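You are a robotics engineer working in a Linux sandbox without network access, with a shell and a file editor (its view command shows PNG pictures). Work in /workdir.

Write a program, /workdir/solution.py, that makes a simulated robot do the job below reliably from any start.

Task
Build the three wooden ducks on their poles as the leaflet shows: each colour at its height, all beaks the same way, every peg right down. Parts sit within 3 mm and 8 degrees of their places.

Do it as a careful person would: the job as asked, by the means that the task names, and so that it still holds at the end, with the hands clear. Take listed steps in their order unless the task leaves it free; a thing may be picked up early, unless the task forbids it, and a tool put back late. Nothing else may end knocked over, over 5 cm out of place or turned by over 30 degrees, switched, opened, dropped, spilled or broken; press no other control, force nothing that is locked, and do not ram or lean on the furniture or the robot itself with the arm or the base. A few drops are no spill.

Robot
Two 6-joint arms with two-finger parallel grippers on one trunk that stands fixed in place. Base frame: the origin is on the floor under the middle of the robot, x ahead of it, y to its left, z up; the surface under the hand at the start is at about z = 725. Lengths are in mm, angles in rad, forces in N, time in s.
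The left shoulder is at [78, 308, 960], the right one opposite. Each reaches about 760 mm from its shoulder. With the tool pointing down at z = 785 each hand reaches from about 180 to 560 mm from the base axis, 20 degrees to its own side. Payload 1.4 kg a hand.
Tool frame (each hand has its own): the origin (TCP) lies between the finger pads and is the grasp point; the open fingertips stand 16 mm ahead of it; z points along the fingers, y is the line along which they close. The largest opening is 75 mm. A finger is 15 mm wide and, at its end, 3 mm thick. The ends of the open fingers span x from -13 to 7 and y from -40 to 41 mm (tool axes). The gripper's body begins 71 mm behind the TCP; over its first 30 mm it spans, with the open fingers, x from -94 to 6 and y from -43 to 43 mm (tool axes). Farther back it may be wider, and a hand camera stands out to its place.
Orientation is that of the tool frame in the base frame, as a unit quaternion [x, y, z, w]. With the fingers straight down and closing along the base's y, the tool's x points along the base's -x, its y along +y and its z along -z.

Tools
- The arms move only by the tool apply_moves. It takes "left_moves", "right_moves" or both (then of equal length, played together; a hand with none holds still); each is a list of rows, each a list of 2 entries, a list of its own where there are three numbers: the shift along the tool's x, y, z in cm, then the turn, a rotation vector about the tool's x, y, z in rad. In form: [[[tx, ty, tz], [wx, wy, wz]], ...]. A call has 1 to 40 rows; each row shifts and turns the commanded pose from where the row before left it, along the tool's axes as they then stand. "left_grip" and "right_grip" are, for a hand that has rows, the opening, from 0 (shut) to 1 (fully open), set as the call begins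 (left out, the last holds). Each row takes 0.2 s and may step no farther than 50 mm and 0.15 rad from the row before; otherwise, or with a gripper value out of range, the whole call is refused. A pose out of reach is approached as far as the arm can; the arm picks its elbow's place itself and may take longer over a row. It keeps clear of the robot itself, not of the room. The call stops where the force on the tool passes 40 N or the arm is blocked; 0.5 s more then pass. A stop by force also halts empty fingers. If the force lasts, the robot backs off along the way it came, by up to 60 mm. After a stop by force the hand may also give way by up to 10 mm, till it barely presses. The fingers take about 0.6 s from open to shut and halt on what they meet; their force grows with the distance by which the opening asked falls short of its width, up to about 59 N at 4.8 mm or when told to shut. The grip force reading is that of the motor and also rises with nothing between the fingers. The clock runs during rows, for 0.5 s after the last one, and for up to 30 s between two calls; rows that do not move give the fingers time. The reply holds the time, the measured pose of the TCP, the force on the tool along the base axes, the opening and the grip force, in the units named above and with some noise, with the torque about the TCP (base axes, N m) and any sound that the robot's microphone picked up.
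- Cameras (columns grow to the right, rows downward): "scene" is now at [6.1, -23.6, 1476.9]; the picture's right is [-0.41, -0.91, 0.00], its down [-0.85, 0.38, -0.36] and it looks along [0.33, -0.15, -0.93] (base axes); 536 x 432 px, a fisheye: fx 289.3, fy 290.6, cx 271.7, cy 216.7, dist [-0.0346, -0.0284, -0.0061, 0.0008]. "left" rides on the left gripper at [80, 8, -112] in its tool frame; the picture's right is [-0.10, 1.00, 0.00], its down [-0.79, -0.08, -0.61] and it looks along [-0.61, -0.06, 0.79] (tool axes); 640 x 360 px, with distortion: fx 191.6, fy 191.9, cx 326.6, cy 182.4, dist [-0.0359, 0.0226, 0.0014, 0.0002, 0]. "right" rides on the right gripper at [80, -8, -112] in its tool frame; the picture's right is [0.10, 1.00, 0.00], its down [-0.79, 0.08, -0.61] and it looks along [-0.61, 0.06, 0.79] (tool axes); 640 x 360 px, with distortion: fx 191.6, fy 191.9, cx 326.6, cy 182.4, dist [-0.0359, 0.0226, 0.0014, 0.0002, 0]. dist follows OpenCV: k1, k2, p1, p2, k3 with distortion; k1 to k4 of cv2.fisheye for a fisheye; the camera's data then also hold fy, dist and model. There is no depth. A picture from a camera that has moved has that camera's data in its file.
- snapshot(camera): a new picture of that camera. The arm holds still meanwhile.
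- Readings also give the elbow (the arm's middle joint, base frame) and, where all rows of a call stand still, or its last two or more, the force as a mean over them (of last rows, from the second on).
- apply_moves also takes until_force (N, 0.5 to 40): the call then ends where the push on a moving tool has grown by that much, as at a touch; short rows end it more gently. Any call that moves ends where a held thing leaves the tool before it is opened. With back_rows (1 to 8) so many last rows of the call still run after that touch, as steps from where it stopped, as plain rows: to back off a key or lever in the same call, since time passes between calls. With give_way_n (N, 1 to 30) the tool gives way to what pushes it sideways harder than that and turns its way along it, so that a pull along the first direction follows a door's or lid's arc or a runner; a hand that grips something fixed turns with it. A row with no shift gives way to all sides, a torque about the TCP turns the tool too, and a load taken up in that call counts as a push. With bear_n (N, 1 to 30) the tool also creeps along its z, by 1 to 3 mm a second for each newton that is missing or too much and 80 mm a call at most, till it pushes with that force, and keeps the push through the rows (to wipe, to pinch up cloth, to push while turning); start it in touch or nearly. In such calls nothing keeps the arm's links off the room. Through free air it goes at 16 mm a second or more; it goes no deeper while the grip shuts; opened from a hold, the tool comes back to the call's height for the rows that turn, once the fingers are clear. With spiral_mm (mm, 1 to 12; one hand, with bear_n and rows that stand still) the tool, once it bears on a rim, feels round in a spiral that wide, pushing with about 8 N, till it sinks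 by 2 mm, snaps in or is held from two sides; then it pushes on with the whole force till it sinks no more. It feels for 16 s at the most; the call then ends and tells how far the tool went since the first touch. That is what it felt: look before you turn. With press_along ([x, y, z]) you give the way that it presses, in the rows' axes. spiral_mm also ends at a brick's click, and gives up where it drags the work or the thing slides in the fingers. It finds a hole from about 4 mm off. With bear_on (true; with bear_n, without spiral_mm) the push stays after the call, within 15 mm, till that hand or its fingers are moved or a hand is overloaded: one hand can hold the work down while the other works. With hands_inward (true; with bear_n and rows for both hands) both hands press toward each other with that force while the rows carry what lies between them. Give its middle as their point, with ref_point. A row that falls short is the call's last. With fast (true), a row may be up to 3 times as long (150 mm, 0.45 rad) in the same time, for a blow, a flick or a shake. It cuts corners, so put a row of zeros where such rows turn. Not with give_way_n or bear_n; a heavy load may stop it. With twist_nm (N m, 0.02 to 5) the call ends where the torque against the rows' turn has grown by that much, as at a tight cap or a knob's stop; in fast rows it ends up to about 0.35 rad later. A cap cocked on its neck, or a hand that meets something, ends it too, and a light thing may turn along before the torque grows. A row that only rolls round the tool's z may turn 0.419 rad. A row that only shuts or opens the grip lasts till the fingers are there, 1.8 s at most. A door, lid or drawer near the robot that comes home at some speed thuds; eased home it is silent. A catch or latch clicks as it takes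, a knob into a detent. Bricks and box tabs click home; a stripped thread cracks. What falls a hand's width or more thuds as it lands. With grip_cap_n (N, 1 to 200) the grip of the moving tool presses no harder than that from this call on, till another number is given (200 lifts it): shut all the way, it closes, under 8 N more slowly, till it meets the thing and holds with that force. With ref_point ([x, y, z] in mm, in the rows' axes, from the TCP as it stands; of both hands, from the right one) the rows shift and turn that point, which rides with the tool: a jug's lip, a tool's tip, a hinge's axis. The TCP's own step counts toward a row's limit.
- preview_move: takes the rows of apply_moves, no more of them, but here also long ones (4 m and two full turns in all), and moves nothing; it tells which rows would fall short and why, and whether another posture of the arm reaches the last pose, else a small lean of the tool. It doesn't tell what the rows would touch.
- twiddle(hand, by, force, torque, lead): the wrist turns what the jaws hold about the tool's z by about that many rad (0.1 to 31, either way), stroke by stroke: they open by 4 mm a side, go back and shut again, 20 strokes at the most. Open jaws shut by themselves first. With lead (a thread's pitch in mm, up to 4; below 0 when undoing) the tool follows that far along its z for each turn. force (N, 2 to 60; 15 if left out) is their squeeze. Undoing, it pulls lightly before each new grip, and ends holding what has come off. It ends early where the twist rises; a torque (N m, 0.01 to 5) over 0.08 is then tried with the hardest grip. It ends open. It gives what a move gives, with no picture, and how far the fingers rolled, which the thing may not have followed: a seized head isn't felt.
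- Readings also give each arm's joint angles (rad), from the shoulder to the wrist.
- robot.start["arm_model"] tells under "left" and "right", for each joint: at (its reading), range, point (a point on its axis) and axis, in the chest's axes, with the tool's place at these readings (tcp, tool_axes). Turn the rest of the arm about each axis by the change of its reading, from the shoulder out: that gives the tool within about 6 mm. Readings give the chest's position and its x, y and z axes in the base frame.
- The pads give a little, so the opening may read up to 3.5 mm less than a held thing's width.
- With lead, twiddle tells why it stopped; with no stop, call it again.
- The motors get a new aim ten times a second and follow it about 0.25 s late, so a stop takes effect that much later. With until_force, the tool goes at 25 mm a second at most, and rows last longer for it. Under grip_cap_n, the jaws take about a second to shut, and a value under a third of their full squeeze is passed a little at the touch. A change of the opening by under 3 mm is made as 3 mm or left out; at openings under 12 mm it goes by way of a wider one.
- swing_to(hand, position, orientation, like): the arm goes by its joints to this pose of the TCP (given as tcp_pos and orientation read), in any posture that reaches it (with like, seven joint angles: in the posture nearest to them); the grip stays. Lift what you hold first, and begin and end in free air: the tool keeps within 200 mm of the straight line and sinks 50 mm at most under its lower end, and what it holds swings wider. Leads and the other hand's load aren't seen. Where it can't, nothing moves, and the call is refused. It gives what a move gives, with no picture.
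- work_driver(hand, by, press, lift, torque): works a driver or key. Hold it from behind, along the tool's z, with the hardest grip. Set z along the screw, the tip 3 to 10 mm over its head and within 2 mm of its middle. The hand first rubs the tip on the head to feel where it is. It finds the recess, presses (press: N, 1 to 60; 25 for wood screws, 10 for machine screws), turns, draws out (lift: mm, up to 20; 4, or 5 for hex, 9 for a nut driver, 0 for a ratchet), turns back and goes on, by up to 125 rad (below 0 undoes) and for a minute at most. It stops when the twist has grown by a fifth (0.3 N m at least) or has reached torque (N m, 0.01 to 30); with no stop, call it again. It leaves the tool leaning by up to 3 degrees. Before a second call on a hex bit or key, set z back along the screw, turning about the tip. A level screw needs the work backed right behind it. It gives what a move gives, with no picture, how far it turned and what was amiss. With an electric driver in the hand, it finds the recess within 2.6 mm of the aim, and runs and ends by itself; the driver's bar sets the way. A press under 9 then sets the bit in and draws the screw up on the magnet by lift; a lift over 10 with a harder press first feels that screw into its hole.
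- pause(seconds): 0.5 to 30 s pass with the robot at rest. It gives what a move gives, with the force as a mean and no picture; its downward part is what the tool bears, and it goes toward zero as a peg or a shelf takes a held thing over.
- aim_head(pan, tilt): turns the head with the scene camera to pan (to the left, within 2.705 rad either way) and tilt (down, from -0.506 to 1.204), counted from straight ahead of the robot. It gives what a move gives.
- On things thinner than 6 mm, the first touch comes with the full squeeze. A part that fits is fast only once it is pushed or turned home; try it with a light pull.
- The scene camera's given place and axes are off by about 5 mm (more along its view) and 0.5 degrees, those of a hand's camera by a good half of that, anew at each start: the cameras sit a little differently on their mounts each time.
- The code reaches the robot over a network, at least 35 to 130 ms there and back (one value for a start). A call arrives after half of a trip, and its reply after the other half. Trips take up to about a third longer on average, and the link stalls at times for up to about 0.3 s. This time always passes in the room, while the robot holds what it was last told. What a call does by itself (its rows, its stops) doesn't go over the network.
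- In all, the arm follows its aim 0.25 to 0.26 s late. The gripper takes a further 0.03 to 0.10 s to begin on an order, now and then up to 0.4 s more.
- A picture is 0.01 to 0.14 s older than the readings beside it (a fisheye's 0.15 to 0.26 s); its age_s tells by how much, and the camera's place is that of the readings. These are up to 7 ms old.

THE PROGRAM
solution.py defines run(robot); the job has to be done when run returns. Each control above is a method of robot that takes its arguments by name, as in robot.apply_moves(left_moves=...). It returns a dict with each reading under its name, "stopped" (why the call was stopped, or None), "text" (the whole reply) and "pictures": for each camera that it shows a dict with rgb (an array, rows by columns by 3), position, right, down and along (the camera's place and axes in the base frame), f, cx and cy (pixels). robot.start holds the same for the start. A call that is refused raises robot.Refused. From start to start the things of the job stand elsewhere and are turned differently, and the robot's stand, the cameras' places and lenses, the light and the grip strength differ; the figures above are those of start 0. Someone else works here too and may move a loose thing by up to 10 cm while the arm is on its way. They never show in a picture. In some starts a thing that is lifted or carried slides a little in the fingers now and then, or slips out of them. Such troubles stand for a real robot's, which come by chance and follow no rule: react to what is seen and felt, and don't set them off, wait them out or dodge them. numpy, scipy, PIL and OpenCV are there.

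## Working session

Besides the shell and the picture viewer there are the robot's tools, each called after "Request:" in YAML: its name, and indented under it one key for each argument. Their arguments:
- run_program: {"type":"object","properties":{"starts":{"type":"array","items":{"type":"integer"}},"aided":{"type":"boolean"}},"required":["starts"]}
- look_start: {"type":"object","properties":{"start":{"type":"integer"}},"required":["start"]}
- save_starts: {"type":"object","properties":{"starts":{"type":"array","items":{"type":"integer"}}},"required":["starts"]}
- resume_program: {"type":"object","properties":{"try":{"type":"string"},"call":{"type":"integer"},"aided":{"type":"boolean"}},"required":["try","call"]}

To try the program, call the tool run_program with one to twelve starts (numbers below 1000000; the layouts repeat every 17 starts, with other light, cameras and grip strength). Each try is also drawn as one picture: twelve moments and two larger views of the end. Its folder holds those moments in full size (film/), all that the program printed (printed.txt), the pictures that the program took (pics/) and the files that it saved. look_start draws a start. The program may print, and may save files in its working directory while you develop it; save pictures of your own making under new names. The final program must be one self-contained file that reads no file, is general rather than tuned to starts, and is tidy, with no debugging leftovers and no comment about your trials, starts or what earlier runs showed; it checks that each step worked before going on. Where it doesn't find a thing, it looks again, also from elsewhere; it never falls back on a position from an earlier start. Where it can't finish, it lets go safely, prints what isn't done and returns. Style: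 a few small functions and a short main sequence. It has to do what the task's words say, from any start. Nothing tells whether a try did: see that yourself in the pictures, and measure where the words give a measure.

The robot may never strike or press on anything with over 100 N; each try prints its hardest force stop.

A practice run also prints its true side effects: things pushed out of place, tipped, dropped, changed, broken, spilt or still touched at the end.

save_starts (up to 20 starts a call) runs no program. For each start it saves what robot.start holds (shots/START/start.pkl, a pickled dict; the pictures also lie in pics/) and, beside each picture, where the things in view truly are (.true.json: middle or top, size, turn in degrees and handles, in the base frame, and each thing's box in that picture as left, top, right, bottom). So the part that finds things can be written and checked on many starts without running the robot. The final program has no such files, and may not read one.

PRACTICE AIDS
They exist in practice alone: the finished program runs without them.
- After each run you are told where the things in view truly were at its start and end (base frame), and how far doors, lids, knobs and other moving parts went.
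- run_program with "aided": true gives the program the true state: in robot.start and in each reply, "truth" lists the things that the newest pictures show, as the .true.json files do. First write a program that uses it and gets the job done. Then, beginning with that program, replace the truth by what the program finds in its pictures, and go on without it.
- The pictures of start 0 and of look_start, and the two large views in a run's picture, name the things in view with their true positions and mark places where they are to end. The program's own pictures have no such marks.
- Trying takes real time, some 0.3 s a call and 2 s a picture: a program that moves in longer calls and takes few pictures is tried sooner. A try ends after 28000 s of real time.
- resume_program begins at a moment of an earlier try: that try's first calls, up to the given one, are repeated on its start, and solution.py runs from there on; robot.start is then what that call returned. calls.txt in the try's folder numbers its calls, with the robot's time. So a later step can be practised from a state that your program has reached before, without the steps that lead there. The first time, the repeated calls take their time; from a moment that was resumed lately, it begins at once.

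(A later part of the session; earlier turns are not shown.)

```bash
cd /workdir; cat > kin.py <<'E'
import numpy as np
from scipy.spatial.transform import Rotation as Ro
np.set_printoptions(precision=3,suppress=True,linewidth=170)
LO=np.array([-2.583,-1.536,0.035,-1.536,0.035,-2.059]);HI=np.array([3.019,2.059,3.054,1.536,3.107,2.059])
def rx(a): c,s=np.cos(a),np.sin(a); return np.array([[1,0,0],[0,c,-s],[0,s,c]])
def ry(a): c,s=np.cos(a),np.sin(a); return np.array([[c,0,s],[0,1,0],[-s,0,c]])
def rz(a): c,s=np.cos(a),np.sin(a); return np.array([[c,-s,0],[s,c,0],[0,0,1]])
def T(R=np.eye(3),p=(0,0,0)):
    M=np.eye(4);M[:3,:3]=R;M[:3,3]=p;return M
def inv(M): return T(M[:3,:3].T,-M[:3,:3].T@M[:3,3])
DOWN=np.diag([-1.,1,-1])
SIDE={'left':1,'right':-1}
def fk(h,q):
    s=SIDE[h]
    M=T(rz(-s*q[0]),(60,300*s,960))@T(ry(q[1]),(20,0,0))@T(ry(q[2]-np.pi/2),(0,0,264))@T(ry(q[3]-np.pi/2),(245,0,60))
    M=M@T(rx(s*(q[4]-np.pi/2)),(0,0,-74))@T(rz(s*q[5]))@T(DOWN,(-44,0,-166.3))
    return M
def ik(h,M):
    s=SIDE[h]
    W=(M@[-44,0,-166.3,1])[:3]-(60,300*s,960)
    az=np.arctan2(W[1],W[0])
    A=rz(-az)@M[:3,:3]@DOWN
    b=np.arcsin(np.clip(-A[1,2],-1,1));ph=np.arctan2(A[0,2],A[2,2]);c=np.arctan2(A[1,0],A[1,1])
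    r=np.hypot(W[0],W[1])-20+74*np.sin(ph);z=W[2]+74*np.cos(ph)
    L1,L2=264,np.hypot(245,60);d=np.hypot(r,z)
    k=(d*d-L1*L1-L2*L2)/(2*L1*L2)
    e=np.arccos(np.clip(k,-1,1))
    q2=np.arctan2(r,z)-np.arctan2(L2*np.sin(e),L1+L2*np.cos(e))
    q3=e+np.arctan2(60,245)
    q=np.array([-s*az,q2,q3,ph-q2-q3+np.pi,s*b+np.pi/2,s*c])
    return q,L1+L2-d
def margin(h,M):
    q,sl=ik(h,M)
    return min((q-LO).min(),(HI-q).min(),sl/100)
if __name__=='__main__':
    import pickle
    for s in (0,1,12):
        d=pickle.load(open(f'shots/{s}/start.pkl','rb'))
        for h in SIDE:
            q=np.delete(d[h+'_joint angles'],2)
            M=fk(h,q);print(M[:3,3]-d[h+'_tcp_pos'],(Ro.from_matrix(M[:3,:3]).inv()*Ro.from_quat(d[h+'_orientation'])).as_rotvec())
    rng=np.random.default_rng(0)
    for h in SIDE:
        for i in range(3):
            q=rng.uniform([-1,0,.5,-1,.5,-2],[1,1,2,1,2.5,2]);print(ik(h,fk(h,q))[0]-q)
E
python3 kin.py
cat > reach.py <<'E'
from kin import *
# body: closing along x ; approach in the y-z plane
for sx,sy in [(460,35),(510,-115),(510,85),(560,-115),(560,35),(610,-115),(610,-65),(610,35)]:
    print('stand',sx,sy)
    for nm,dy,z in [('red',95,850),('yel',0,910),('blu',-95,880)]:
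        out=[]
        for h in SIDE:
            for yaw in (90,-90):
                ok=[t for t in range(-90,91,5) if margin(h,T(rz(np.radians(yaw))@ry(-np.radians(t))@DOWN,(sx,sy+dy,z)))>0.03]
                if ok: out.append(f'{h} yaw{yaw}: {ok[0]}..{ok[-1]}({len(ok)})')
        print('  ',nm,out)
E
python3 reach.py
```

```text
[-0.392  0.285  0.076] [-0.     0.001  0.   ]
[-0.53   0.238 -0.261] [ 0.001 -0.002  0.001]
[-0.51  -0.136 -0.281] [-0.    -0.002 -0.002]
[-0.086  0.026 -0.114] [-0.    -0.002 -0.   ]
[0.313 0.052 0.418] [-0.001  0.001  0.001]
[ 0.011 -0.173 -0.166] [-0.001 -0.002  0.002]
[-0.     0.    -0.     6.283  0.     0.   ]
[-0.  0. -0. -0.  0.  0.]
[-0.  0.  0.  0. -0.  0.]
[ 0. -0.  0. -0.  0. -0.]
[ 0. -0.  0.  0.  0.  0.]
[-0. -0.  0. -0.  0.  0.]
stand 460 35
   red ['left yaw90: -85..15(21)', 'left yaw-90: -25..85(23)', 'right yaw90: 35..90(12)']
   yel ['left yaw90: -55..-10(10)', 'left yaw-90: 10..90(17)', 'right yaw90: 25..90(14)']
   blu ['left yaw-90: 25..90(14)', 'right yaw90: -5..90(20)', 'right yaw-90: -65..0(14)']
stand 510 -115
   red ['left yaw-90: 30..90(13)', 'right yaw90: 20..90(15)', 'right yaw-90: -55..-10(10)']
   yel ['left yaw-90: 50..90(9)', 'right yaw90: 10..85(16)', 'right yaw-90: -85..5(19)']
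   blu ['left yaw-90: 65..90(6)', 'right yaw90: -20..70(19)', 'right yaw-90: -75..30(22)']
stand 510 85
   red ['left yaw90: -80..30(23)', 'left yaw-90: -20..80(21)', 'right yaw90: 60..90(7)']
   yel ['left yaw90: -75..0(16)', 'left yaw-90: 15..90(16)', 'right yaw90: 45..90(10)']
   blu ['left yaw90: -40..-25(4)', 'left yaw-90: 30..90(13)', 'right yaw90: 25..90(14)', 'right yaw-90: -50..-10(9)']
stand 560 -115
   red ['left yaw90: -45..-30(4)', 'left yaw-90: 50..90(9)', 'right yaw90: 40..90(11)', 'right yaw-90: -60..-25(8)']
   yel ['left yaw-90: 65..90(6)', 'right yaw90: 40..85(10)', 'right yaw-90: -85..-20(14)']
   blu ['right yaw90: 15..65(11)', 'right yaw-90: -60..0(13)']
stand 560 35
   red ['left yaw90: -85..0(18)', 'left yaw-90: 25..85(13)', 'right yaw90: 65..90(6)']
   yel ['left yaw90: -65..-30(8)', 'left yaw-90: 50..90(9)', 'right yaw90: 55..90(8)']
   blu ['left yaw-90: 55..90(8)', 'right yaw90: 40..90(11)', 'right yaw-90: -70..-20(11)']
stand 610 -115
   red ['left yaw-90: 70..90(5)', 'right yaw90: 70..90(5)', 'right yaw-90: -65..-65(1)']
   yel ['left yaw-90: 90..90(1)', 'right yaw90: 85..85(1)', 'right yaw-90: -85..-85(1)']
   blu []
stand 610 -65
   red ['left yaw90: -65..-65(1)', 'left yaw-90: 70..90(5)', 'right yaw90: 75..90(4)']
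   yel ['left yaw-90: 80..90(3)', 'right yaw90: 75..90(4)', 'right yaw-90: -75..-70(2)']
   blu []
stand 610 35
   red []
   yel ['left yaw-90: 75..90(4)', 'right yaw90: 75..90(4)']
   blu ['left yaw-90: 75..90(4)', 'right yaw90: 75..90(4)', 'right yaw-90: -75..-70(2)']
```

View /workdir/runs/003_start0/film.png

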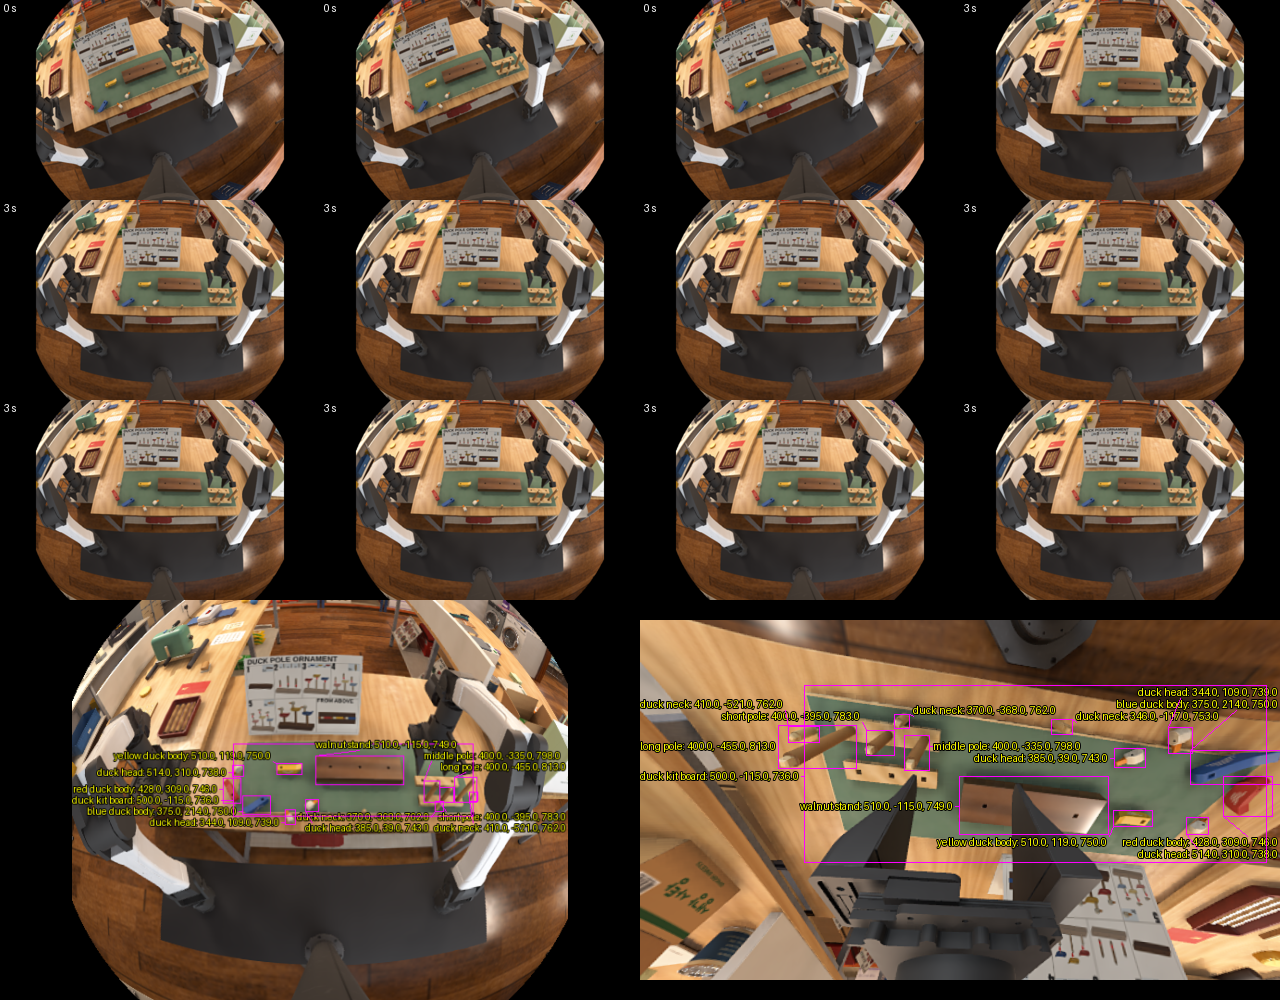

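```bash
cd /workdir; cat > dev.py <<'E'
import sys,pickle,numpy as np
sys.path.insert(0,'/workdir')
from kin import *
def pose(yaw,tilt,p,roll=0): return T(rz(np.radians(yaw))@ry(-np.radians(tilt))@DOWN@rz(np.radians(roll)),p)
def rv(R): return Ro.from_matrix(R).as_rotvec()
class Dev:
    def __init__(s,robot):
        s.r=robot;s.last=dict(robot.start);s.cmd={h:s.meas(h) for h in SIDE};s.n=0;s.shots=[]
    def meas(s,h): return T(Ro.from_quat(s.last[h+'_orientation']).as_matrix(),s.last[h+'_tcp_pos'])
    def q(s,h): return np.delete(s.last[h+'_joint angles'],2)
    def send(s,h,poses,grip=None,**kw):
        rows=[];c=s.cmd[h]
        for P in poses:
            d=inv(c)@P;rows.append([(d[:3,3]/10).tolist(),rv(d[:3,:3]).tolist()]);c=P
        a={h+'_moves':rows}
        if grip is not None:a[h+'_grip']=grip
        r=s.r.apply_moves(**a,**kw);s.last.update(r);s.cmd[h]=c
        if r['stopped']: print('STOP',r['stopped'])
        return r
    def line(s,h,P,step=30,turn=.1,hold=0,**kw):
        A=s.cmd[h];w=rv(A[:3,:3].T@P[:3,:3]);d=P[:3,3]-A[:3,3]
        n=max(1,int(np.ceil(max(np.linalg.norm(d)/step,np.linalg.norm(w)/turn))))
        ps=[T(A[:3,:3]@Ro.from_rotvec(w*k/n).as_matrix(),A[:3,3]+d*k/n) for k in range(1,n+1)]+[P]*hold
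        for Q in ps:
            if margin(h,Q)<0: print('UNREACH',Q[:3,3],ik(h,Q));break
        for i in range(0,len(ps),40): r=s.send(h,ps[i:i+40],**kw)
        return r
    def err(s,h,tag=''):
        m=s.meas(h);c=s.cmd[h]
        print(tag,h,'pos',m[:3,3],'err',m[:3,3]-c[:3,3],'rot',np.degrees(rv(m[:3,:3]@c[:3,:3].T)).round(2),'dq',(s.q(h)-ik(h,c)[0]),'F',s.last[h+'_ft_force'],'w',s.last[h+'_width'],s.last[h+'_grasp_force'])
    def snap(s,c,tag=''):
        r=s.r.snapshot(camera=c);p=dict(r['pictures'][c]);p['read']={k:v for k,v in s.last.items() if k not in('pictures','text')};p['tag']=tag;p['cam']=c;p['truth']=r.get('truth')
        pickle.dump(p,open(f'shot{len(s.shots):03d}.pkl','wb'));s.shots.append(p);return p
E
sed -i 's/ph-q2-q3+np.pi,/(ph-q2-q3+2*np.pi)%(2*np.pi)-np.pi,/' kin.py
cat > solution.py <<'E'
import sys;sys.path.insert(0,'/workdir')
from dev import *
def run(robot):
    d=Dev(robot);h='left'
    d.line(h,pose(0,20,(400,250,900)));d.err(h)
    for i in range(3):
        d.line(h,d.cmd[h]);d.err(h,'hold')
    for i in range(6):
        d.line(h,T(p=(0,1,0))@d.cmd[h]);d.err(h,'y+1')
    for i in range(6):
        d.line(h,T(p=(0,-1,0))@d.cmd[h]);d.err(h,'y-1')
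    for i in range(6):
        d.line(h,T(p=(2,0,0))@d.cmd[h]);d.err(h,'x+2')
    for i in range(6):
        d.line(h,T(p=(-2,0,0))@d.cmd[h]);d.err(h,'x-2')
    for i in range(6):
        d.line(h,T(p=(0,0,2))@d.cmd[h]);d.err(h,'z+2')
    for i in range(8):
        d.line(h,T(p=(0,0,-2))@d.cmd[h]);d.err(h,'z-2')
    d.line(h,pose(0,0,(480,125,830)));d.err(h);d.snap(h)
    d.line(h,pose(0,0,(505,125,790)));d.err(h);d.snap(h)
    d.line(h,pose(0,25,(505,125,790)));d.err(h);d.snap(h)
    d.line(h,pose(0,30,(540,125,800)));d.err(h);d.snap(h)
    d.line(h,pose(0,30,(540,125,880)));d.err(h)
    d.line(h,pose(0,0,(400,45,850)));d.err(h);d.snap(h)
    d.line(h,pose(0,0,(400,45,780)));d.err(h);d.snap(h)
    d.line(h,pose(0,25,(430,45,780)));d.err(h);d.snap(h)
    d.snap('scene');d.snap('right')
E
```

```text
(no output)
```

Request:
run_program:
  starts: [0]

```text
start 0: the program ran to its end; ended at 47 s after 59 calls; force stops 0; side effects: none; picture: runs/004_start0/film.png
truly, at the start (base frame, mm): short pole middle [400.0, -395.0, 783.0], turned -90.0 degrees; red duck body middle [428.0, 309.0, 746.0], turned 32.0 degrees; duck neck middle [346.0, -117.0, 753.0], turned 81.0 degrees; duck head middle [514.0, 310.0, 738.0], turned -55.0 degrees; long pole middle [400.0, -455.0, 813.0], turned -90.0 degrees; yellow duck body middle [510.0, 119.0, 750.0], turned -90.0 degrees; duck neck middle [370.0, -368.0, 762.0], turned -23.0 degrees; duck head middle [385.0, 39.0, 743.0], turned 131.0 degrees; middle pole middle [400.0, -335.0, 798.0], turned -90.0 degrees; blue duck body middle [375.0, 214.0, 750.0], turned 130.0 degrees; duck neck middle [410.0, -521.0, 762.0], turned -131.0 degrees; duck head middle [344.0, 109.0, 739.0], turned -152.0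 degrees; duck kit board middle [500.0, -115.0, 736.0], turned -90.0 degrees; walnut stand middle [510.0, -115.0, 749.0], turned -90.0 degrees
truly, at the end (base frame, mm): short pole middle [400.0, -395.0, 783.0], turned -90.0 degrees; red duck body middle [428.0, 309.0, 746.0], turned 32.0 degrees; duck neck middle [346.0, -117.0, 753.0], turned 81.0 degrees; duck head middle [514.0, 310.0, 738.0], turned -55.0 degrees; long pole middle [400.0, -455.0, 813.0], turned -90.0 degrees; yellow duck body middle [510.0, 118.0, 750.0], turned -87.0 degrees; duck neck middle [370.0, -368.0, 762.0], turned -23.0 degrees; duck head middle [385.0, 39.0, 743.0], turned 131.0 degrees; middle pole middle [400.0, -335.0, 798.0], turned -90.0 degrees; blue duck body middle [375.0, 214.0, 750.0], turned 130.0 degrees; duck neck middle [410.0, -521.0, 762.0], turned -131.0 degrees; duck head middle [344.0, 109.0, 739.0], turned -152.0 degrees; walnut stand middle [510.0, -115.0, 749.0], turned -90.0 degrees; duck kit board middle [500.0, -115.0, 736.0], turned -90.0 degrees; wooden ducks leaflet middle [777.0, 82.0, 858.0], turned -90.0 degrees
08 -0.009 -0.008] F [-0.3, 2.1, -2.8] w 75.1 0.3
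z-2 left pos [397.  250.3 904.8] err [-3.   0.3 -5.2] rot [-0.13  1.   -0.6 ] dq [-0.001  0.009  0.008  0.    -0.009 -0.01 ] F [1.4, 0.7, -0.7] w 75.1 0.1
z-2 left pos [397.5 249.9 904.9] err [-2.5 -0.1 -3.1] rot [-0.15  0.89 -0.49] dq [-0.001  0.006  0.002  0.005 -0.009 -0.008] F [2.2, 0.7, 0.8] w 75.1 0.0
z-2 left pos [399.7 249.6 904.8] err [-0.3 -0.4 -1.2] rot [-0.15  0.3  -0.49] dq [-0.001  0.004 -0.002  0.002 -0.007 -0.008] F [2.1, 0.2, 1.5] w 75.1 0.1
z-2 left pos [400.4 249.5 905. ] err [ 0.4 -0.5  1. ] rot [-0.15  0.19 -0.49] dq [-0.001  0.002 -0.007  0.007 -0.007 -0.008] F [1.9, 1.4, 0.9] w 75.1 0.1
z-2 left pos [401.1 249.4 904.6] err [ 1.1 -0.6  2.6] rot [-0.26 -0.15 -0.51] dq [-0.003 -0.    -0.011  0.008 -0.009 -0.01 ] F [1.5, 0.3, 1.0] w 75.1 0.0
z-2 left pos [399.7 249.6 902.2] err [-0.3 -0.4  2.2] rot [-0.15  0.08 -0.49] dq [-0.001 -0.003 -0.006  0.01  -0.009 -0.008] F [1.2, 0.3, 1.3] w 75.1 0.1
z-2 left pos [399.8 249.5 900.9] err [-0.2 -0.5  2.9] rot [-0.26 -0.04 -0.51] dq [-0.001 -0.005 -0.007  0.01  -0.007 -0.008] F [-0.5, 1.2, 0.8] w 75.1 0.0
z-2 left pos [400.9 249.4 899.6] err [ 0.9 -0.6  3.6] rot [-0.26 -0.28 -0.51] dq [-0.001 -0.008 -0.006  0.005 -0.007 -0.008] F [1.6, 0.8, 2.2] w 75.1 0.1
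 left pos [482.6 126.  833. ] err [2.6 1.  3. ] rot [-0.   -0.8  -0.46] dq [-0.001 -0.008  0.    -0.006  0.003 -0.01 ] F [-10.1, 4.1, 0.0] w 75.1 0.1
 left pos [505.4 122.6 793. ] err [ 0.4 -2.4  3. ] rot [-0.11 -1.03 -0.11] dq [ 0.005 -0.024  0.034 -0.027  0.005  0.003] F [-10.6, 3.5, -0.2] w 75.1 0.0
 left pos [502.9 125.5 783.4] err [-2.1  0.5 -6.6] rot [ 0.07  0.87 -0.34] dq [-0.001  0.015 -0.003  0.003 -0.008 -0.004] F [8.0, -3.2, -2.4] w 75.1 0.1
 left pos [539.6 120.  806.7] err [-0.4 -5.   6.7] rot [-0.75 -0.27 -0.32] dq [ 0.006 -0.014 -0.004  0.01  -0.008  0.005] F [-7.2, 0.9, 0.2] w 75.1 0.1
 left pos [539.8 121.7 870.6] err [-0.2 -3.3 -9.4] rot [-0.19  1.04 -0.17] dq [ 0.003  0.028 -0.013  0.003 -0.008  0.005] F [-1.3, 0.3, -3.0] w 75.1 0.1
 left pos [399.5  46.7 853.6] err [-0.5  1.7  3.6] rot [-0.23 -0.8  -0.34] dq [-0.001 -0.022  0.024 -0.013  0.005 -0.007] F [-3.4, 2.9, -0.4] w 75.1 0.0
 left pos [403.4  45.1 787.6] err [3.4 0.1 7.6] rot [-0.34 -1.03 -0.23] dq [-0.001 -0.018 -0.001  0.001  0.005 -0.007] F [0.0, -0.8, 1.9] w 75.1 0.0
 left pos [428.2  47.5 774.8] err [-1.8  2.5 -5.2] rot [ 0.25  0.99 -0.06] dq [-0.005  0.013 -0.003  0.006 -0.007 -0.003] F [7.1, -4.0, -3.7] w 75.1 0.1
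```

```bash
cd /workdir; head -34 runs/004_start0/printed.txt | cut -c1-150; cat > show.py <<'E'
import sys,pickle,cv2,numpy as np,glob
# usage: show.py run idxs [scale] [x0 y0 x1 y1] [cols]
run=sys.argv[1];idx=[int(i) for i in sys.argv[2].split(',')];sc=float(sys.argv[3]) if len(sys.argv)>3 else 1
box=[int(v) for v in sys.argv[4:8]] if len(sys.argv)>7 else [0,0,640,360]
cols=int(sys.argv[8]) if len(sys.argv)>8 else 2
d=glob.glob(f'/workdir/runs/{run}*')[0]
ims=[]
for i in idx:
    im=pickle.load(open(f'{d}/shot{i:03d}.pkl','rb'))['rgb'][...,::-1]
    c=np.zeros((432,640,3),np.uint8);c[:im.shape[0],:im.shape[1]]=im
    c=cv2.resize(c[box[1]:box[3],box[0]:box[2]],None,fx=sc,fy=sc,interpolation=cv2.INTER_CUBIC)
    cv2.putText(c,str(i),(5,22),0,.7,(0,255,255),2);ims.append(c)
cols=min(cols,len(ims))
while len(ims)%cols: ims.append(ims[0]*0)
cv2.imwrite('/workdir/v/a.png',np.vstack([np.hstack(ims[i:i+cols]) for i in range(0,len(ims),cols)]))
E
python3 show.py 004 0,1,2,3,5,6 1.25
```

```text
 left pos [398.5 251.7 901.9] err [-1.5  1.7  1.9] rot [-0.26 -0.17 -0.51] dq [-0.006 -0.012  0.006  0.002 -0.01  -0.013] F [0.9, 0.9, 1.8] w 75.1 0.0
hold left pos [398.5 251.5 901.9] err [-1.5  1.5  1.9] rot [-0.35 -0.17 -0.64] dq [-0.006 -0.012  0.006  0.002 -0.01  -0.015] F [-1.1, 1.2, 1.3] w 75.
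hold left pos [398.5 251.5 901.9] err [-1.5  1.5  1.9] rot [-0.35 -0.17 -0.64] dq [-0.006 -0.012  0.006  0.002 -0.01  -0.015] F [-1.6, 1.8, 0.7] w 75.
hold left pos [398.5 251.4 901.8] err [-1.5  1.4  1.8] rot [-0.35 -0.17 -0.64] dq [-0.006 -0.012  0.006  0.002 -0.01  -0.015] F [-0.1, 1.6, 0.8] w 75.
y+1 left pos [398.4 251.4 901.8] err [-1.6  0.4  1.8] rot [-0.35 -0.17 -0.64] dq [-0.003 -0.011  0.005  0.002 -0.009 -0.012] F [-1.3, 1.6, 1.7] w 75.1
y+1 left pos [398.5 251.7 901.8] err [-1.5 -0.3  1.8] rot [-0.26 -0.17 -0.51] dq [-0.002 -0.011  0.004  0.002 -0.008 -0.009] F [-0.5, 0.6, 0.6] w 75.1
y+1 left pos [398.5 251.8 901.8] err [-1.5 -1.2  1.8] rot [-0.26 -0.17 -0.51] dq [ 0.001 -0.01   0.004  0.003 -0.007 -0.006] F [-1.4, 0.5, -0.1] w 75.
y+1 left pos [398.7 253.1 901.8] err [-1.3 -0.9  1.8] rot [-0.28 -0.17 -0.4 ] dq [ 0.    -0.01   0.003  0.003 -0.006 -0.003] F [-1.6, -0.1, 0.8] w 75.
y+1 left pos [398.8 253.5 901.8] err [-1.2 -1.5  1.8] rot [-0.3  -0.15 -0.29] dq [ 0.002 -0.009  0.002  0.003 -0.005 -0.001] F [-1.4, -0.5, 0.4] w 75.
y+1 left pos [398.9 253.9 901.9] err [-1.1 -2.1  1.9] rot [-0.32 -0.17 -0.17] dq [ 0.003 -0.008  0.002  0.003 -0.004  0.   ] F [-0.4, -0.1, -0.2] w 75
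y-1 left pos [398.9 253.8 901.9] err [-1.1 -1.2  1.9] rot [-0.32 -0.15 -0.17] dq [ 0.    -0.009  0.002  0.003 -0.005 -0.001] F [-1.3, -1.0, -0.4] w 75
y-1 left pos [398.8 253.5 901.9] err [-1.2 -0.5  1.9] rot [-0.32 -0.17 -0.17] dq [-0.001 -0.01   0.003  0.003 -0.006 -0.003] F [-1.1, 0.1, -0.1] w 75.
y-1 left pos [398.6 253.4 901.8] err [-1.4  0.4  1.8] rot [-0.3  -0.17 -0.29] dq [-0.004 -0.01   0.004  0.003 -0.007 -0.006] F [-1.1, 0.1, 0.2] w 75.1
y-1 left pos [398.7 252.3 901.7] err [-1.3  0.3  1.7] rot [-0.28 -0.04 -0.4 ] dq [-0.004 -0.011  0.004  0.002 -0.008 -0.009] F [-3.0, 0.7, -0.2] w 75.
y-1 left pos [398.5 252.1 901.1] err [-1.5  1.1  1.1] rot [-0.26 -0.04 -0.51] dq [-0.005 -0.009  0.005  0.002 -0.009 -0.01 ] F [-3.5, 0.6, 0.9] w 75.1
y-1 left pos [398.4 250.8 901.4] err [-1.6  0.8  1.4] rot [-0.26 -0.04 -0.51] dq [-0.005 -0.01   0.006  0.002 -0.009 -0.011] F [-2.8, 1.6, -1.0] w 75.
x+2 left pos [398.8 250.7 900.5] err [-3.2  0.7  0.5] rot [-0.15  0.08 -0.49] dq [-0.004 -0.012  0.013  0.001 -0.009 -0.01 ] F [-3.1, 0.9, -1.2] w 75.
x+2 left pos [399.9 250.9 899.6] err [-4.1  0.9 -0.4] rot [-0.15  0.19 -0.49] dq [-0.003 -0.012  0.016 -0.001 -0.008 -0.009] F [-3.4, 0.8, 0.0] w 75.1
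x+2 left pos [401.7 250.5 898.6] err [-4.3  0.5 -1.4] rot [-0.15  0.3  -0.49] dq [-0.002 -0.01   0.018 -0.004 -0.008 -0.008] F [-3.2, 0.4, -1.5] w 75.
x+2 left pos [404.4 250.2 899. ] err [-3.6  0.2 -1. ] rot [-0.15  0.08 -0.49] dq [-0.002 -0.01   0.018 -0.006 -0.008 -0.007] F [-4.3, 0.0, -1.6] w 75.
x+2 left pos [407.7 250.1 900.2] err [-2.3  0.1  0.2] rot [-0.28 -0.17 -0.4 ] dq [-0.001 -0.011  0.015 -0.007 -0.007 -0.007] F [-3.6, 0.0, -0.6] w 75.
x+2 left pos [409.4 249.8 899.5] err [-2.6 -0.2 -0.5] rot [-0.28 -0.15 -0.4 ] dq [-0.001 -0.011  0.017 -0.009 -0.007 -0.006] F [-4.3, 0.1, -1.3] w 75.
x-2 left pos [409.5 250.1 899.8] err [-0.5  0.1 -0.2] rot [-0.28 -0.17 -0.4 ] dq [-0.003 -0.006  0.008 -0.007 -0.007 -0.007] F [-2.2, 0.7, -0.2] w 75.
x-2 left pos [409.3 249.6 899.8] err [ 1.3 -0.4 -0.2] rot [-0.26 -0.15 -0.51] dq [-0.002  0.002 -0.001 -0.006 -0.008 -0.007] F [0.6, 0.2, -0.5] w 75.1
x-2 left pos [407.4 249.7 898.6] err [ 1.4 -0.3 -1.4] rot [-0.15  0.08 -0.49] dq [-0.002  0.009 -0.003 -0.002 -0.008 -0.008] F [4.5, -0.1, 1.1] w 75.1
x-2 left pos [405.5 249.8 898. ] err [ 1.5 -0.2 -2. ] rot [-0.15  0.3  -0.49] dq [-0.003  0.011 -0.006 -0.001 -0.008 -0.009] F [2.3, 0.1, -0.3] w 75.1
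x-2 left pos [403.1 250.1 897.9] err [ 1.1  0.1 -2.1] rot [-0.13  0.42 -0.6 ] dq [-0.004  0.011 -0.005  0.001 -0.009 -0.01 ] F [3.7, -0.5, -0.7] w 75.
x-2 left pos [400.6 250.3 897.1] err [ 0.6  0.3 -2.9] rot [-0.24  0.66 -0.62] dq [-0.003  0.013 -0.004  0.002 -0.009 -0.011] F [3.8, 0.7, 0.0] w 75.1 
z+2 left pos [400.7 250.4 897.9] err [ 0.7  0.4 -4.1] rot [-0.15  0.55 -0.49] dq [-0.005  0.014 -0.001 -0.006 -0.009 -0.011] F [3.3, 1.1, 0.7] w 75.1 
z+2 left pos [399.4 250.5 898.6] err [-0.6  0.5 -5.4] rot [-0.15  0.66 -0.49] dq [-0.003  0.013  0.005 -0.007 -0.009 -0.011] F [1.6, 0.0, -1.0] w 75.1
z+2 left pos [397.7 250.5 900. ] err [-2.3  0.5 -6. ] rot [-0.03  0.77 -0.47] dq [-0.003  0.009  0.01  -0.008 -0.009 -0.011] F [1.8, 0.6, -1.7] w 75.1
z+2 left pos [396.6 250.5 901.1] err [-3.4  0.5 -6.9] rot [-0.15  1.24 -0.49] dq [-0.003  0.011  0.011 -0.004 -0.009 -0.01 ] F [-0.3, -0.5, -1.9] w 75
z+2 left pos [397.4 250.2 903.3] err [-2.6  0.2 -6.7] rot [-0.15  1.11 -0.49] dq [-0.003  0.014  0.01  -0.005 -0.009 -0.01 ] F [-0.1, 0.9, -2.7] w 75.
z+2 left pos [396.7 250.2 904.8] err [-3.3  0.2 -7.2] rot [-0.13  1.   -0.6 ] dq [-0.001  0.011  0.014 -0.008 -0.009 -0.008] F [-0.3, 2.1, -2.8] w 75.
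```

View /workdir/v/a.png

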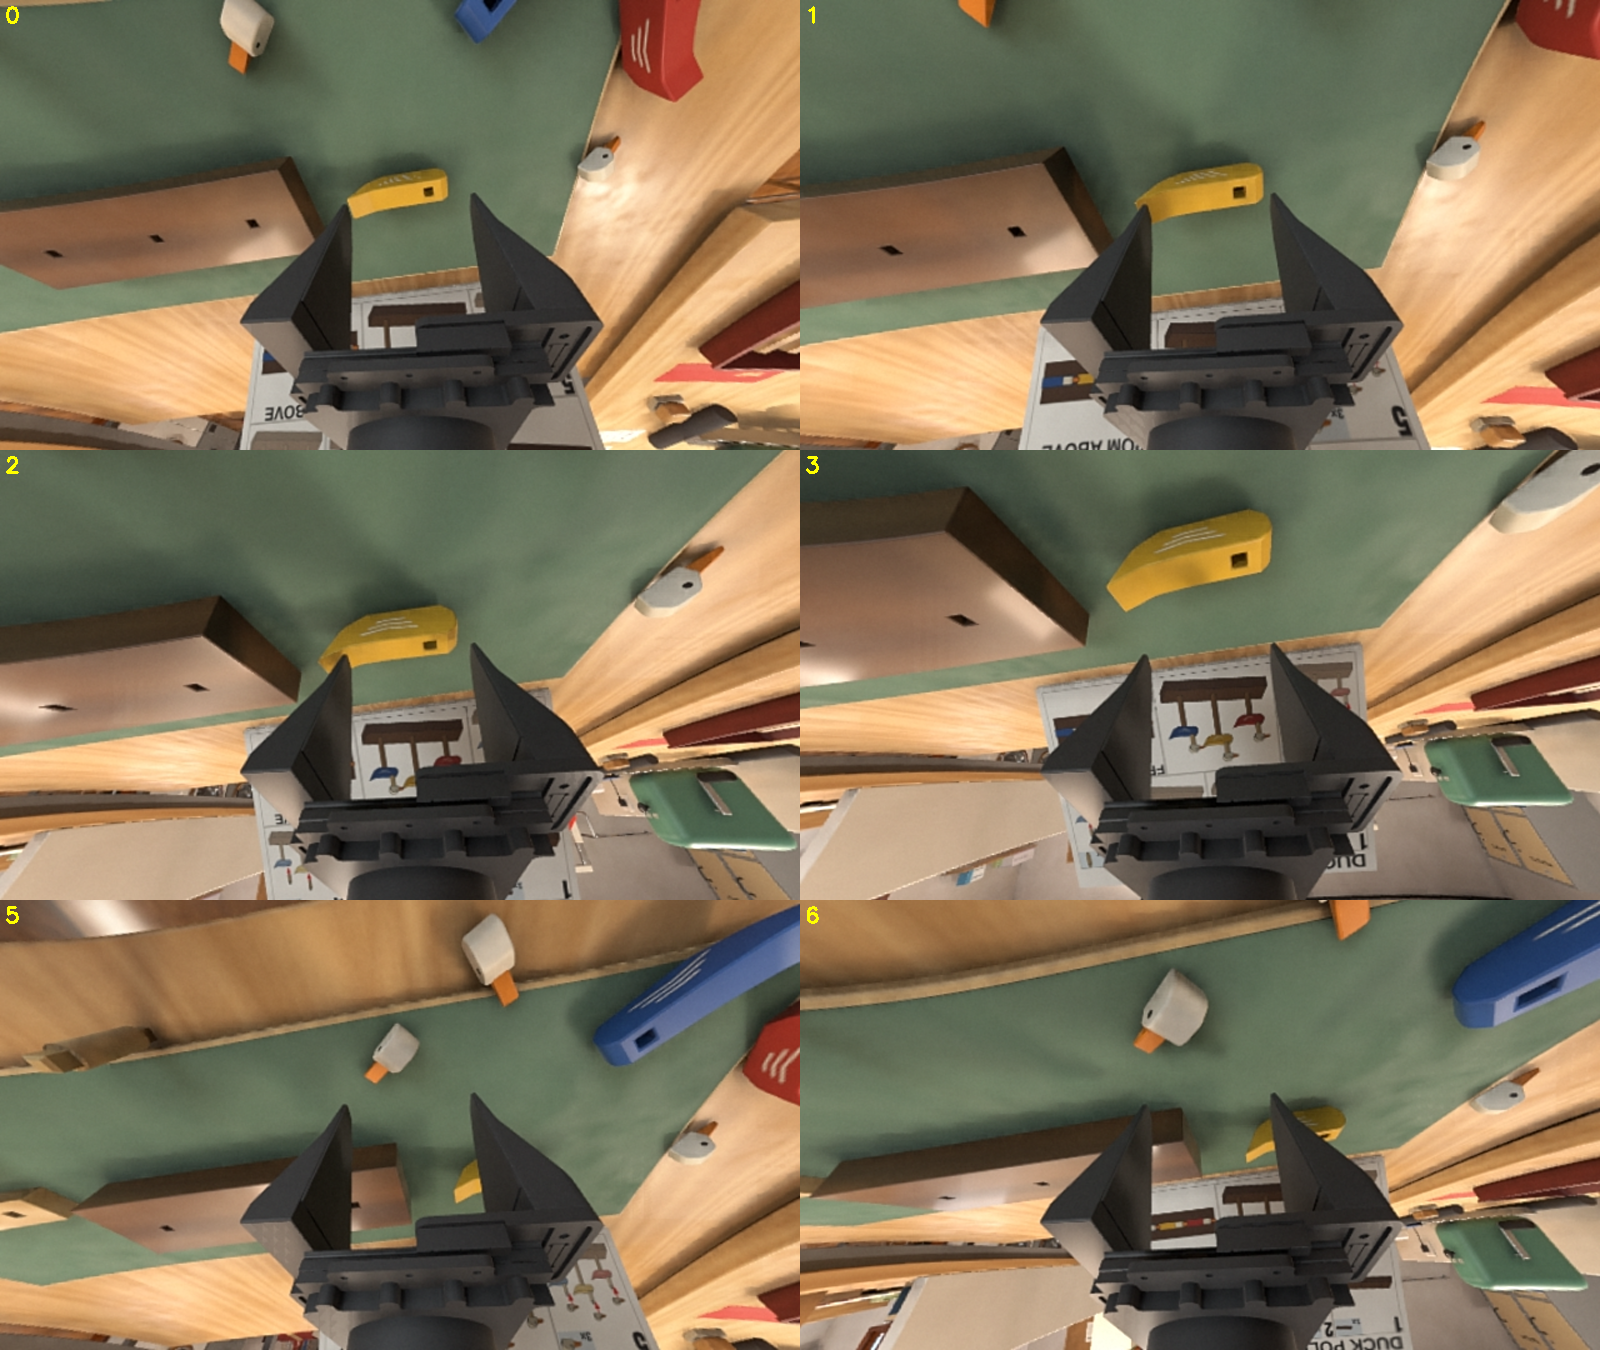

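```bash
cd /workdir; cat > solution.py <<'E'
import sys;sys.path.insert(0,'/workdir')
from dev import *
def run(robot):
    d=Dev(robot);h='right'
    d.line(h,pose(0,20,(430,-160,930)),grip=0);d.err(h)
    d.line(h,pose(0,20,(435,-160,765)));d.err(h);d.snap(h)
    d.line(h,pose(0,20,(490,-160,765)),step=5,until_force=25);d.err(h);d.snap(h)
    r=d.snap('scene')
    print([t for t in r['truth'] if 'stand' in t['name'] or 'board' in t['name']])
    print(d.last['text'])
    d.cmd[h]=d.meas(h)
    d.line(h,d.cmd[h]);d.err(h)
    d.line(h,T(p=(-10,0,0))@d.cmd[h]);d.err(h)
    d.line(h,T(p=(0,0,150))@d.cmd[h],grip=1);d.err(h)
    d.line(h,pose(0,30,(380,-335,900)));d.err(h);d.snap(h)
    d.line(h,pose(0,60,(380,-335,900)));d.err(h);d.snap(h)
    d.line(h,pose(0,60,(440,-335,900)));d.err(h);d.snap(h)
    d.line(h,pose(0,60,(440,-335,950)));d.err(h)
    d.line(h,pose(0,30,(400,-200,950)));d.err(h)
    d.line(h,pose(0,30,(380,-117,850)));d.err(h);d.snap(h)
    d.line(h,pose(0,30,(380,-117,800)));d.err(h);d.snap(h)
    d.line(h,pose(0,30,(380,-117,900)));d.err(h)
    d.line(h,pose(0,0,(380,-117,900)));d.err(h)
    d.line('left',pose(-80,45,(380,100,950)));d.err('left');d.snap('left')
    d.snap('scene')
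E
```

```text
(no output)
```

Request:
run_program:
  starts: [0]
  aided: true

```text
start 0: the program ran to its end; ended at 28 s after 26 calls; force stops 0; side effects: none; picture: runs/005_start0/film.png
truly, at the start (base frame, mm): short pole middle [400.0, -395.0, 783.0], turned -90.0 degrees; red duck body middle [428.0, 309.0, 746.0], turned 32.0 degrees; duck neck middle [346.0, -117.0, 753.0], turned 81.0 degrees; duck head middle [514.0, 310.0, 738.0], turned -55.0 degrees; long pole middle [400.0, -455.0, 813.0], turned -90.0 degrees; yellow duck body middle [510.0, 119.0, 750.0], turned -90.0 degrees; duck neck middle [370.0, -368.0, 762.0], turned -23.0 degrees; duck head middle [385.0, 39.0, 743.0], turned 131.0 degrees; middle pole middle [400.0, -335.0, 798.0], turned -90.0 degrees; blue duck body middle [375.0, 214.0, 750.0], turned 130.0 degrees; duck neck middle [410.0, -521.0, 762.0], turned -131.0 degrees; duck head middle [344.0, 109.0, 739.0], turned -152.0 degrees; duck kit board middle [500.0, -115.0, 736.0], turned -90.0 degrees; walnut stand middle [510.0, -115.0, 749.0], turned -90.0 degrees
truly, at the end (base frame, mm): short pole middle [400.0, -395.0, 783.0], turned -90.0 degrees; red duck body middle [428.0, 309.0, 746.0], turned 32.0 degrees; duck neck middle [346.0, -117.0, 753.0], turned 81.0 degrees; duck head middle [514.0, 310.0, 738.0], turned -55.0 degrees; long pole middle [400.0, -455.0, 813.0], turned -90.0 degrees; yellow duck body middle [510.0, 119.0, 750.0], turned -90.0 degrees; duck neck middle [370.0, -368.0, 762.0], turned -23.0 degrees; duck head middle [385.0, 39.0, 743.0], turned 131.0 degrees; middle pole middle [400.0, -335.0, 798.0], turned -90.0 degrees; blue duck body middle [375.0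, 214.0, 750.0], turned 130.0 degrees; duck neck middle [410.0, -521.0, 762.0], turned -131.0 degrees; duck head middle [344.0, 109.0, 739.0], turned -152.0 degrees; walnut stand middle [513.0, -117.0, 749.0], turned -88.0 degrees; duck kit board middle [500.0, -115.0, 736.0], turned -90.0 degrees; wooden ducks leaflet middle [777.0, 82.0, 858.0], turned -90.0 degrees
on: [-0.008, 0.994, -0.008, 0.106]
right_ft_force: [-11.2, -1.5, 6.5]
right_ft_torque: [-0.09, -0.11, -0.04]
right_width: 0.0
right_grasp_force: 44.4
right_joint angles: [0.346, 0.75, 0.0, 1.653, 0.545, 1.656, 0.321]
right_elbow: [247.9, -232.1, 1153.0]
right joints allow a turn about the tool's z of: [1.745, -2.443]
chest position: [-0.0, -0.1, 960.1]
chest axes: [[1.0, 0.0, 0.0002], [0.0, 1.0, 0.0], [-0.0002, 0.0, 1.0]]
head pan, tilt: [-0.424, 1.201]
 right pos [ 451.  -159.6  768.5] err [0.1 0.  0. ] rot [0. 0. 0.] dq [ 0.001  0.     0.002  0.     0.    -0.   ] F [-11.1, 0.5, 6.1] w 0.0 44.5
 right pos [ 451.1 -159.1  768.9] err [10.2  0.5  0.4] rot [ 0.35 -1.04  0.05] dq [-0.008  0.015 -0.027 -0.008 -0.001 -0.008] F [-0.5, 1.8, 6.3] w 0.0 44.6
 right pos [ 458.4 -160.6  903.3] err [ 17.5  -1.  -15.2] rot [ 1.12 -6.58 -0.29] dq [-0.008 -0.036  0.124 -0.202  0.022 -0.006] F [4.3, 0.8, -1.6] w 74.8 0.0
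 right pos [ 401.8 -334.8  880. ] err [ 21.8   0.2 -20. ] rot [ 1.1  -7.09 -1.01] dq [-0.006  0.039  0.104 -0.263 -0.024  0.03 ] F [6.1, 0.7, -1.0] w 74.8 0.1
 right pos [ 402.6 -336.9  884.7] err [ 22.6  -1.9 -15.3] rot [ 0.64 -7.98 -0.42] dq [-0.003  0.235  0.085 -0.459 -0.011  0.036] F [-2.1, 1.0, 4.2] w 74.8 0.2
 right pos [ 458.1 -337.8  895.5] err [18.1 -2.8 -4.5] rot [ 0.8  -8.56 -0.47] dq [-0.012  0.124  0.07  -0.344 -0.019  0.03 ] F [-4.7, -1.5, 1.4] w 74.8 0.1
 right pos [ 449.3 -336.8  934.4] err [  9.3  -1.8 -15.6] rot [ 1.15 -7.   -0.39] dq [-0.013  0.07   0.128 -0.32  -0.021  0.03 ] F [0.2, 0.4, -3.8] w 74.8 0.2
 right pos [ 412.3 -205.3  935.1] err [ 12.3  -5.3 -14.9] rot [ 1.03 -8.17 -0.32] dq [-0.013 -0.058  0.175 -0.263  0.02  -0.021] F [-6.1, -4.1, -3.5] w 74.8 0.0
 right pos [ 411.  -117.7  837.6] err [ 31.   -0.7 -12.4] rot [ 1.51 -8.07 -0.31] dq [-0.025  0.043  0.067 -0.257  0.036 -0.047] F [0.0, -1.4, 2.3] w 74.8 0.1
 right pos [ 419.  -113.6  792.8] err [39.   3.4 -7.2] rot [ 1.76 -8.43 -0.36] dq [-0.027  0.069  0.012 -0.236  0.036 -0.048] F [-1.9, -1.6, 3.8] w 74.8 0.1
 right pos [ 400.4 -121.5  876. ] err [ 20.4  -4.5 -24. ] rot [ 0.64 -6.72 -0.18] dq [-0.018  0.021  0.127 -0.264  0.04  -0.043] F [1.1, -1.2, -3.5] w 74.8 0.1
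 right pos [ 401.1 -118.   888.4] err [ 21.1  -1.  -11.6] rot [ 1.03 -8.49 -0.8 ] dq [-0.005 -0.056  0.118 -0.202  0.05   0.005] F [-3.6, -0.6, -0.7] w 74.8 0.1
 left pos [376.  103.8 949.2] err [-4.   3.8 -0.8] rot [0.53 0.87 0.9 ] dq [-0.002 -0.013  0.01   0.012  0.01   0.014] F [-4.7, 2.4, -2.1] w 75.1 0.1
```

```bash
cd /workdir; cut -c1-260 runs/005_start0/printed.txt | head -30; python3 show.py 005 1,3,4,5,7,8 1.25
```

```text
 right pos [ 430.8 -160.   937.5] err [0.8 0.  7.5] rot [ 0.7  -0.51  0.01] dq [-0.006 -0.014 -0.01   0.009 -0.011 -0.002] F [-2.6, -3.3, 0.0] w 0.0 43.9
 right pos [ 435.8 -159.3  773.1] err [0.8 0.7 8.1] rot [ 0.85 -0.73 -0.2 ] dq [-0.003 -0.027  0.009  0.002 -0.009  0.002] F [-1.1, 0.4, 2.4] w 0.0 44.1
 right pos [ 450.9 -159.6  768.5] err [-39.1   0.4   3.5] rot [-1.06  7.83  0.74] dq [ 0.02  -0.026  0.02   0.145 -0.024  0.014] F [-11.2, -1.5, 6.5] w 0.0 44.4
[{'name': 'duck kit board', 'centre': [500.0, -115.0, 736.0], 'size': [820.0, 290.0, 23.0], 'yaw': -90.0, 'tilt': 0, 'foot_top_z': [725.0, 748.0]}, {'name': 'walnut stand', 'centre': [510.0, -115.0, 749.0], 'size': [290.0, 90.0, 30.0], 'yaw': -90.0, 'tilt': 0,
time_s: 6.3
left_tcp_pos: [288.0, 427.9, 982.5]
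left_orientation: [-0.003, 1.0, 0.008, 0.0]
left_ft_force: [-0.4, -0.1, 0.0]
left_ft_torque: [0.01, 0.0, -0.02]
left_width: 75.1
left_grasp_force: 0.1
left_joint angles: [-0.433, 0.101, 0.0, 1.709, 1.325, 1.585, -0.429]
left_elbow: [102.0, 320.0, 1223.2]
right_tcp_pos: [450.9, -159.6, 768.5]
right_orientation: [-0.008, 0.994, -0.008, 0.106]
right_ft_force: [-11.2, -1.5, 6.5]
right_ft_torque: [-0.09, -0.11, -0.04]
right_width: 0.0
right_grasp_force: 44.4
right_joint angles: [0.346, 0.75, 0.0, 1.653, 0.545, 1.656, 0.321]
right_elbow: [247.9, -232.1, 1153.0]
right joints allow a turn about the tool's z of: [1.745, -2.443]
chest position: [-0.0, -0.1, 960.1]
chest axes: [[1.0, 0.0, 0.0002], [0.0, 1.0, 0.0], [-0.0002, 0.0, 1.0]]
head pan, tilt: [-0.424, 1.201]
 right pos [ 451.  -159.6  768.5] err [0.1 0.  0. ] rot [0. 0. 0.] dq [ 0.001  0.     0.002  0.     0.    -0.   ] F [-11.1, 0.5, 6.1] w 0.0 44.5
 right pos [ 451.1 -159.1  768.9] err [10.2  0.5  0.4] rot [ 0.35 -1.04  0.05] dq [-0.008  0.015 -0.027 -0.008 -0.001 -0.008] F [-0.5, 1.8, 6.3] w 0.0 44.6
 right pos [ 458.4 -160.6  903.3] err [ 17.5  -1.  -15.2] rot [ 1.12 -6.58 -0.29] dq [-0.008 -0.036  0.124 -0.202  0.022 -0.006] F [4.3, 0.8, -1.6] w 74.8 0.0
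 right pos [ 401.8 -334.8  880. ] err [ 21.8   0.2 -20. ] rot [ 1.1  -7.09 -1.01] dq [-0.006  0.039  0.104 -0.263 -0.024  0.03 ] F [6.1, 0.7, -1.0] w 74.8 0.1
 right pos [ 402.6 -336.9  884.7] err [ 22.6  -1.9 -15.3] rot [ 0.64 -7.98 -0.42] dq [-0.003  0.235  0.085 -0.459 -0.011  0.036] F [-2.1, 1.0, 4.2] w 74.8 0.2
```

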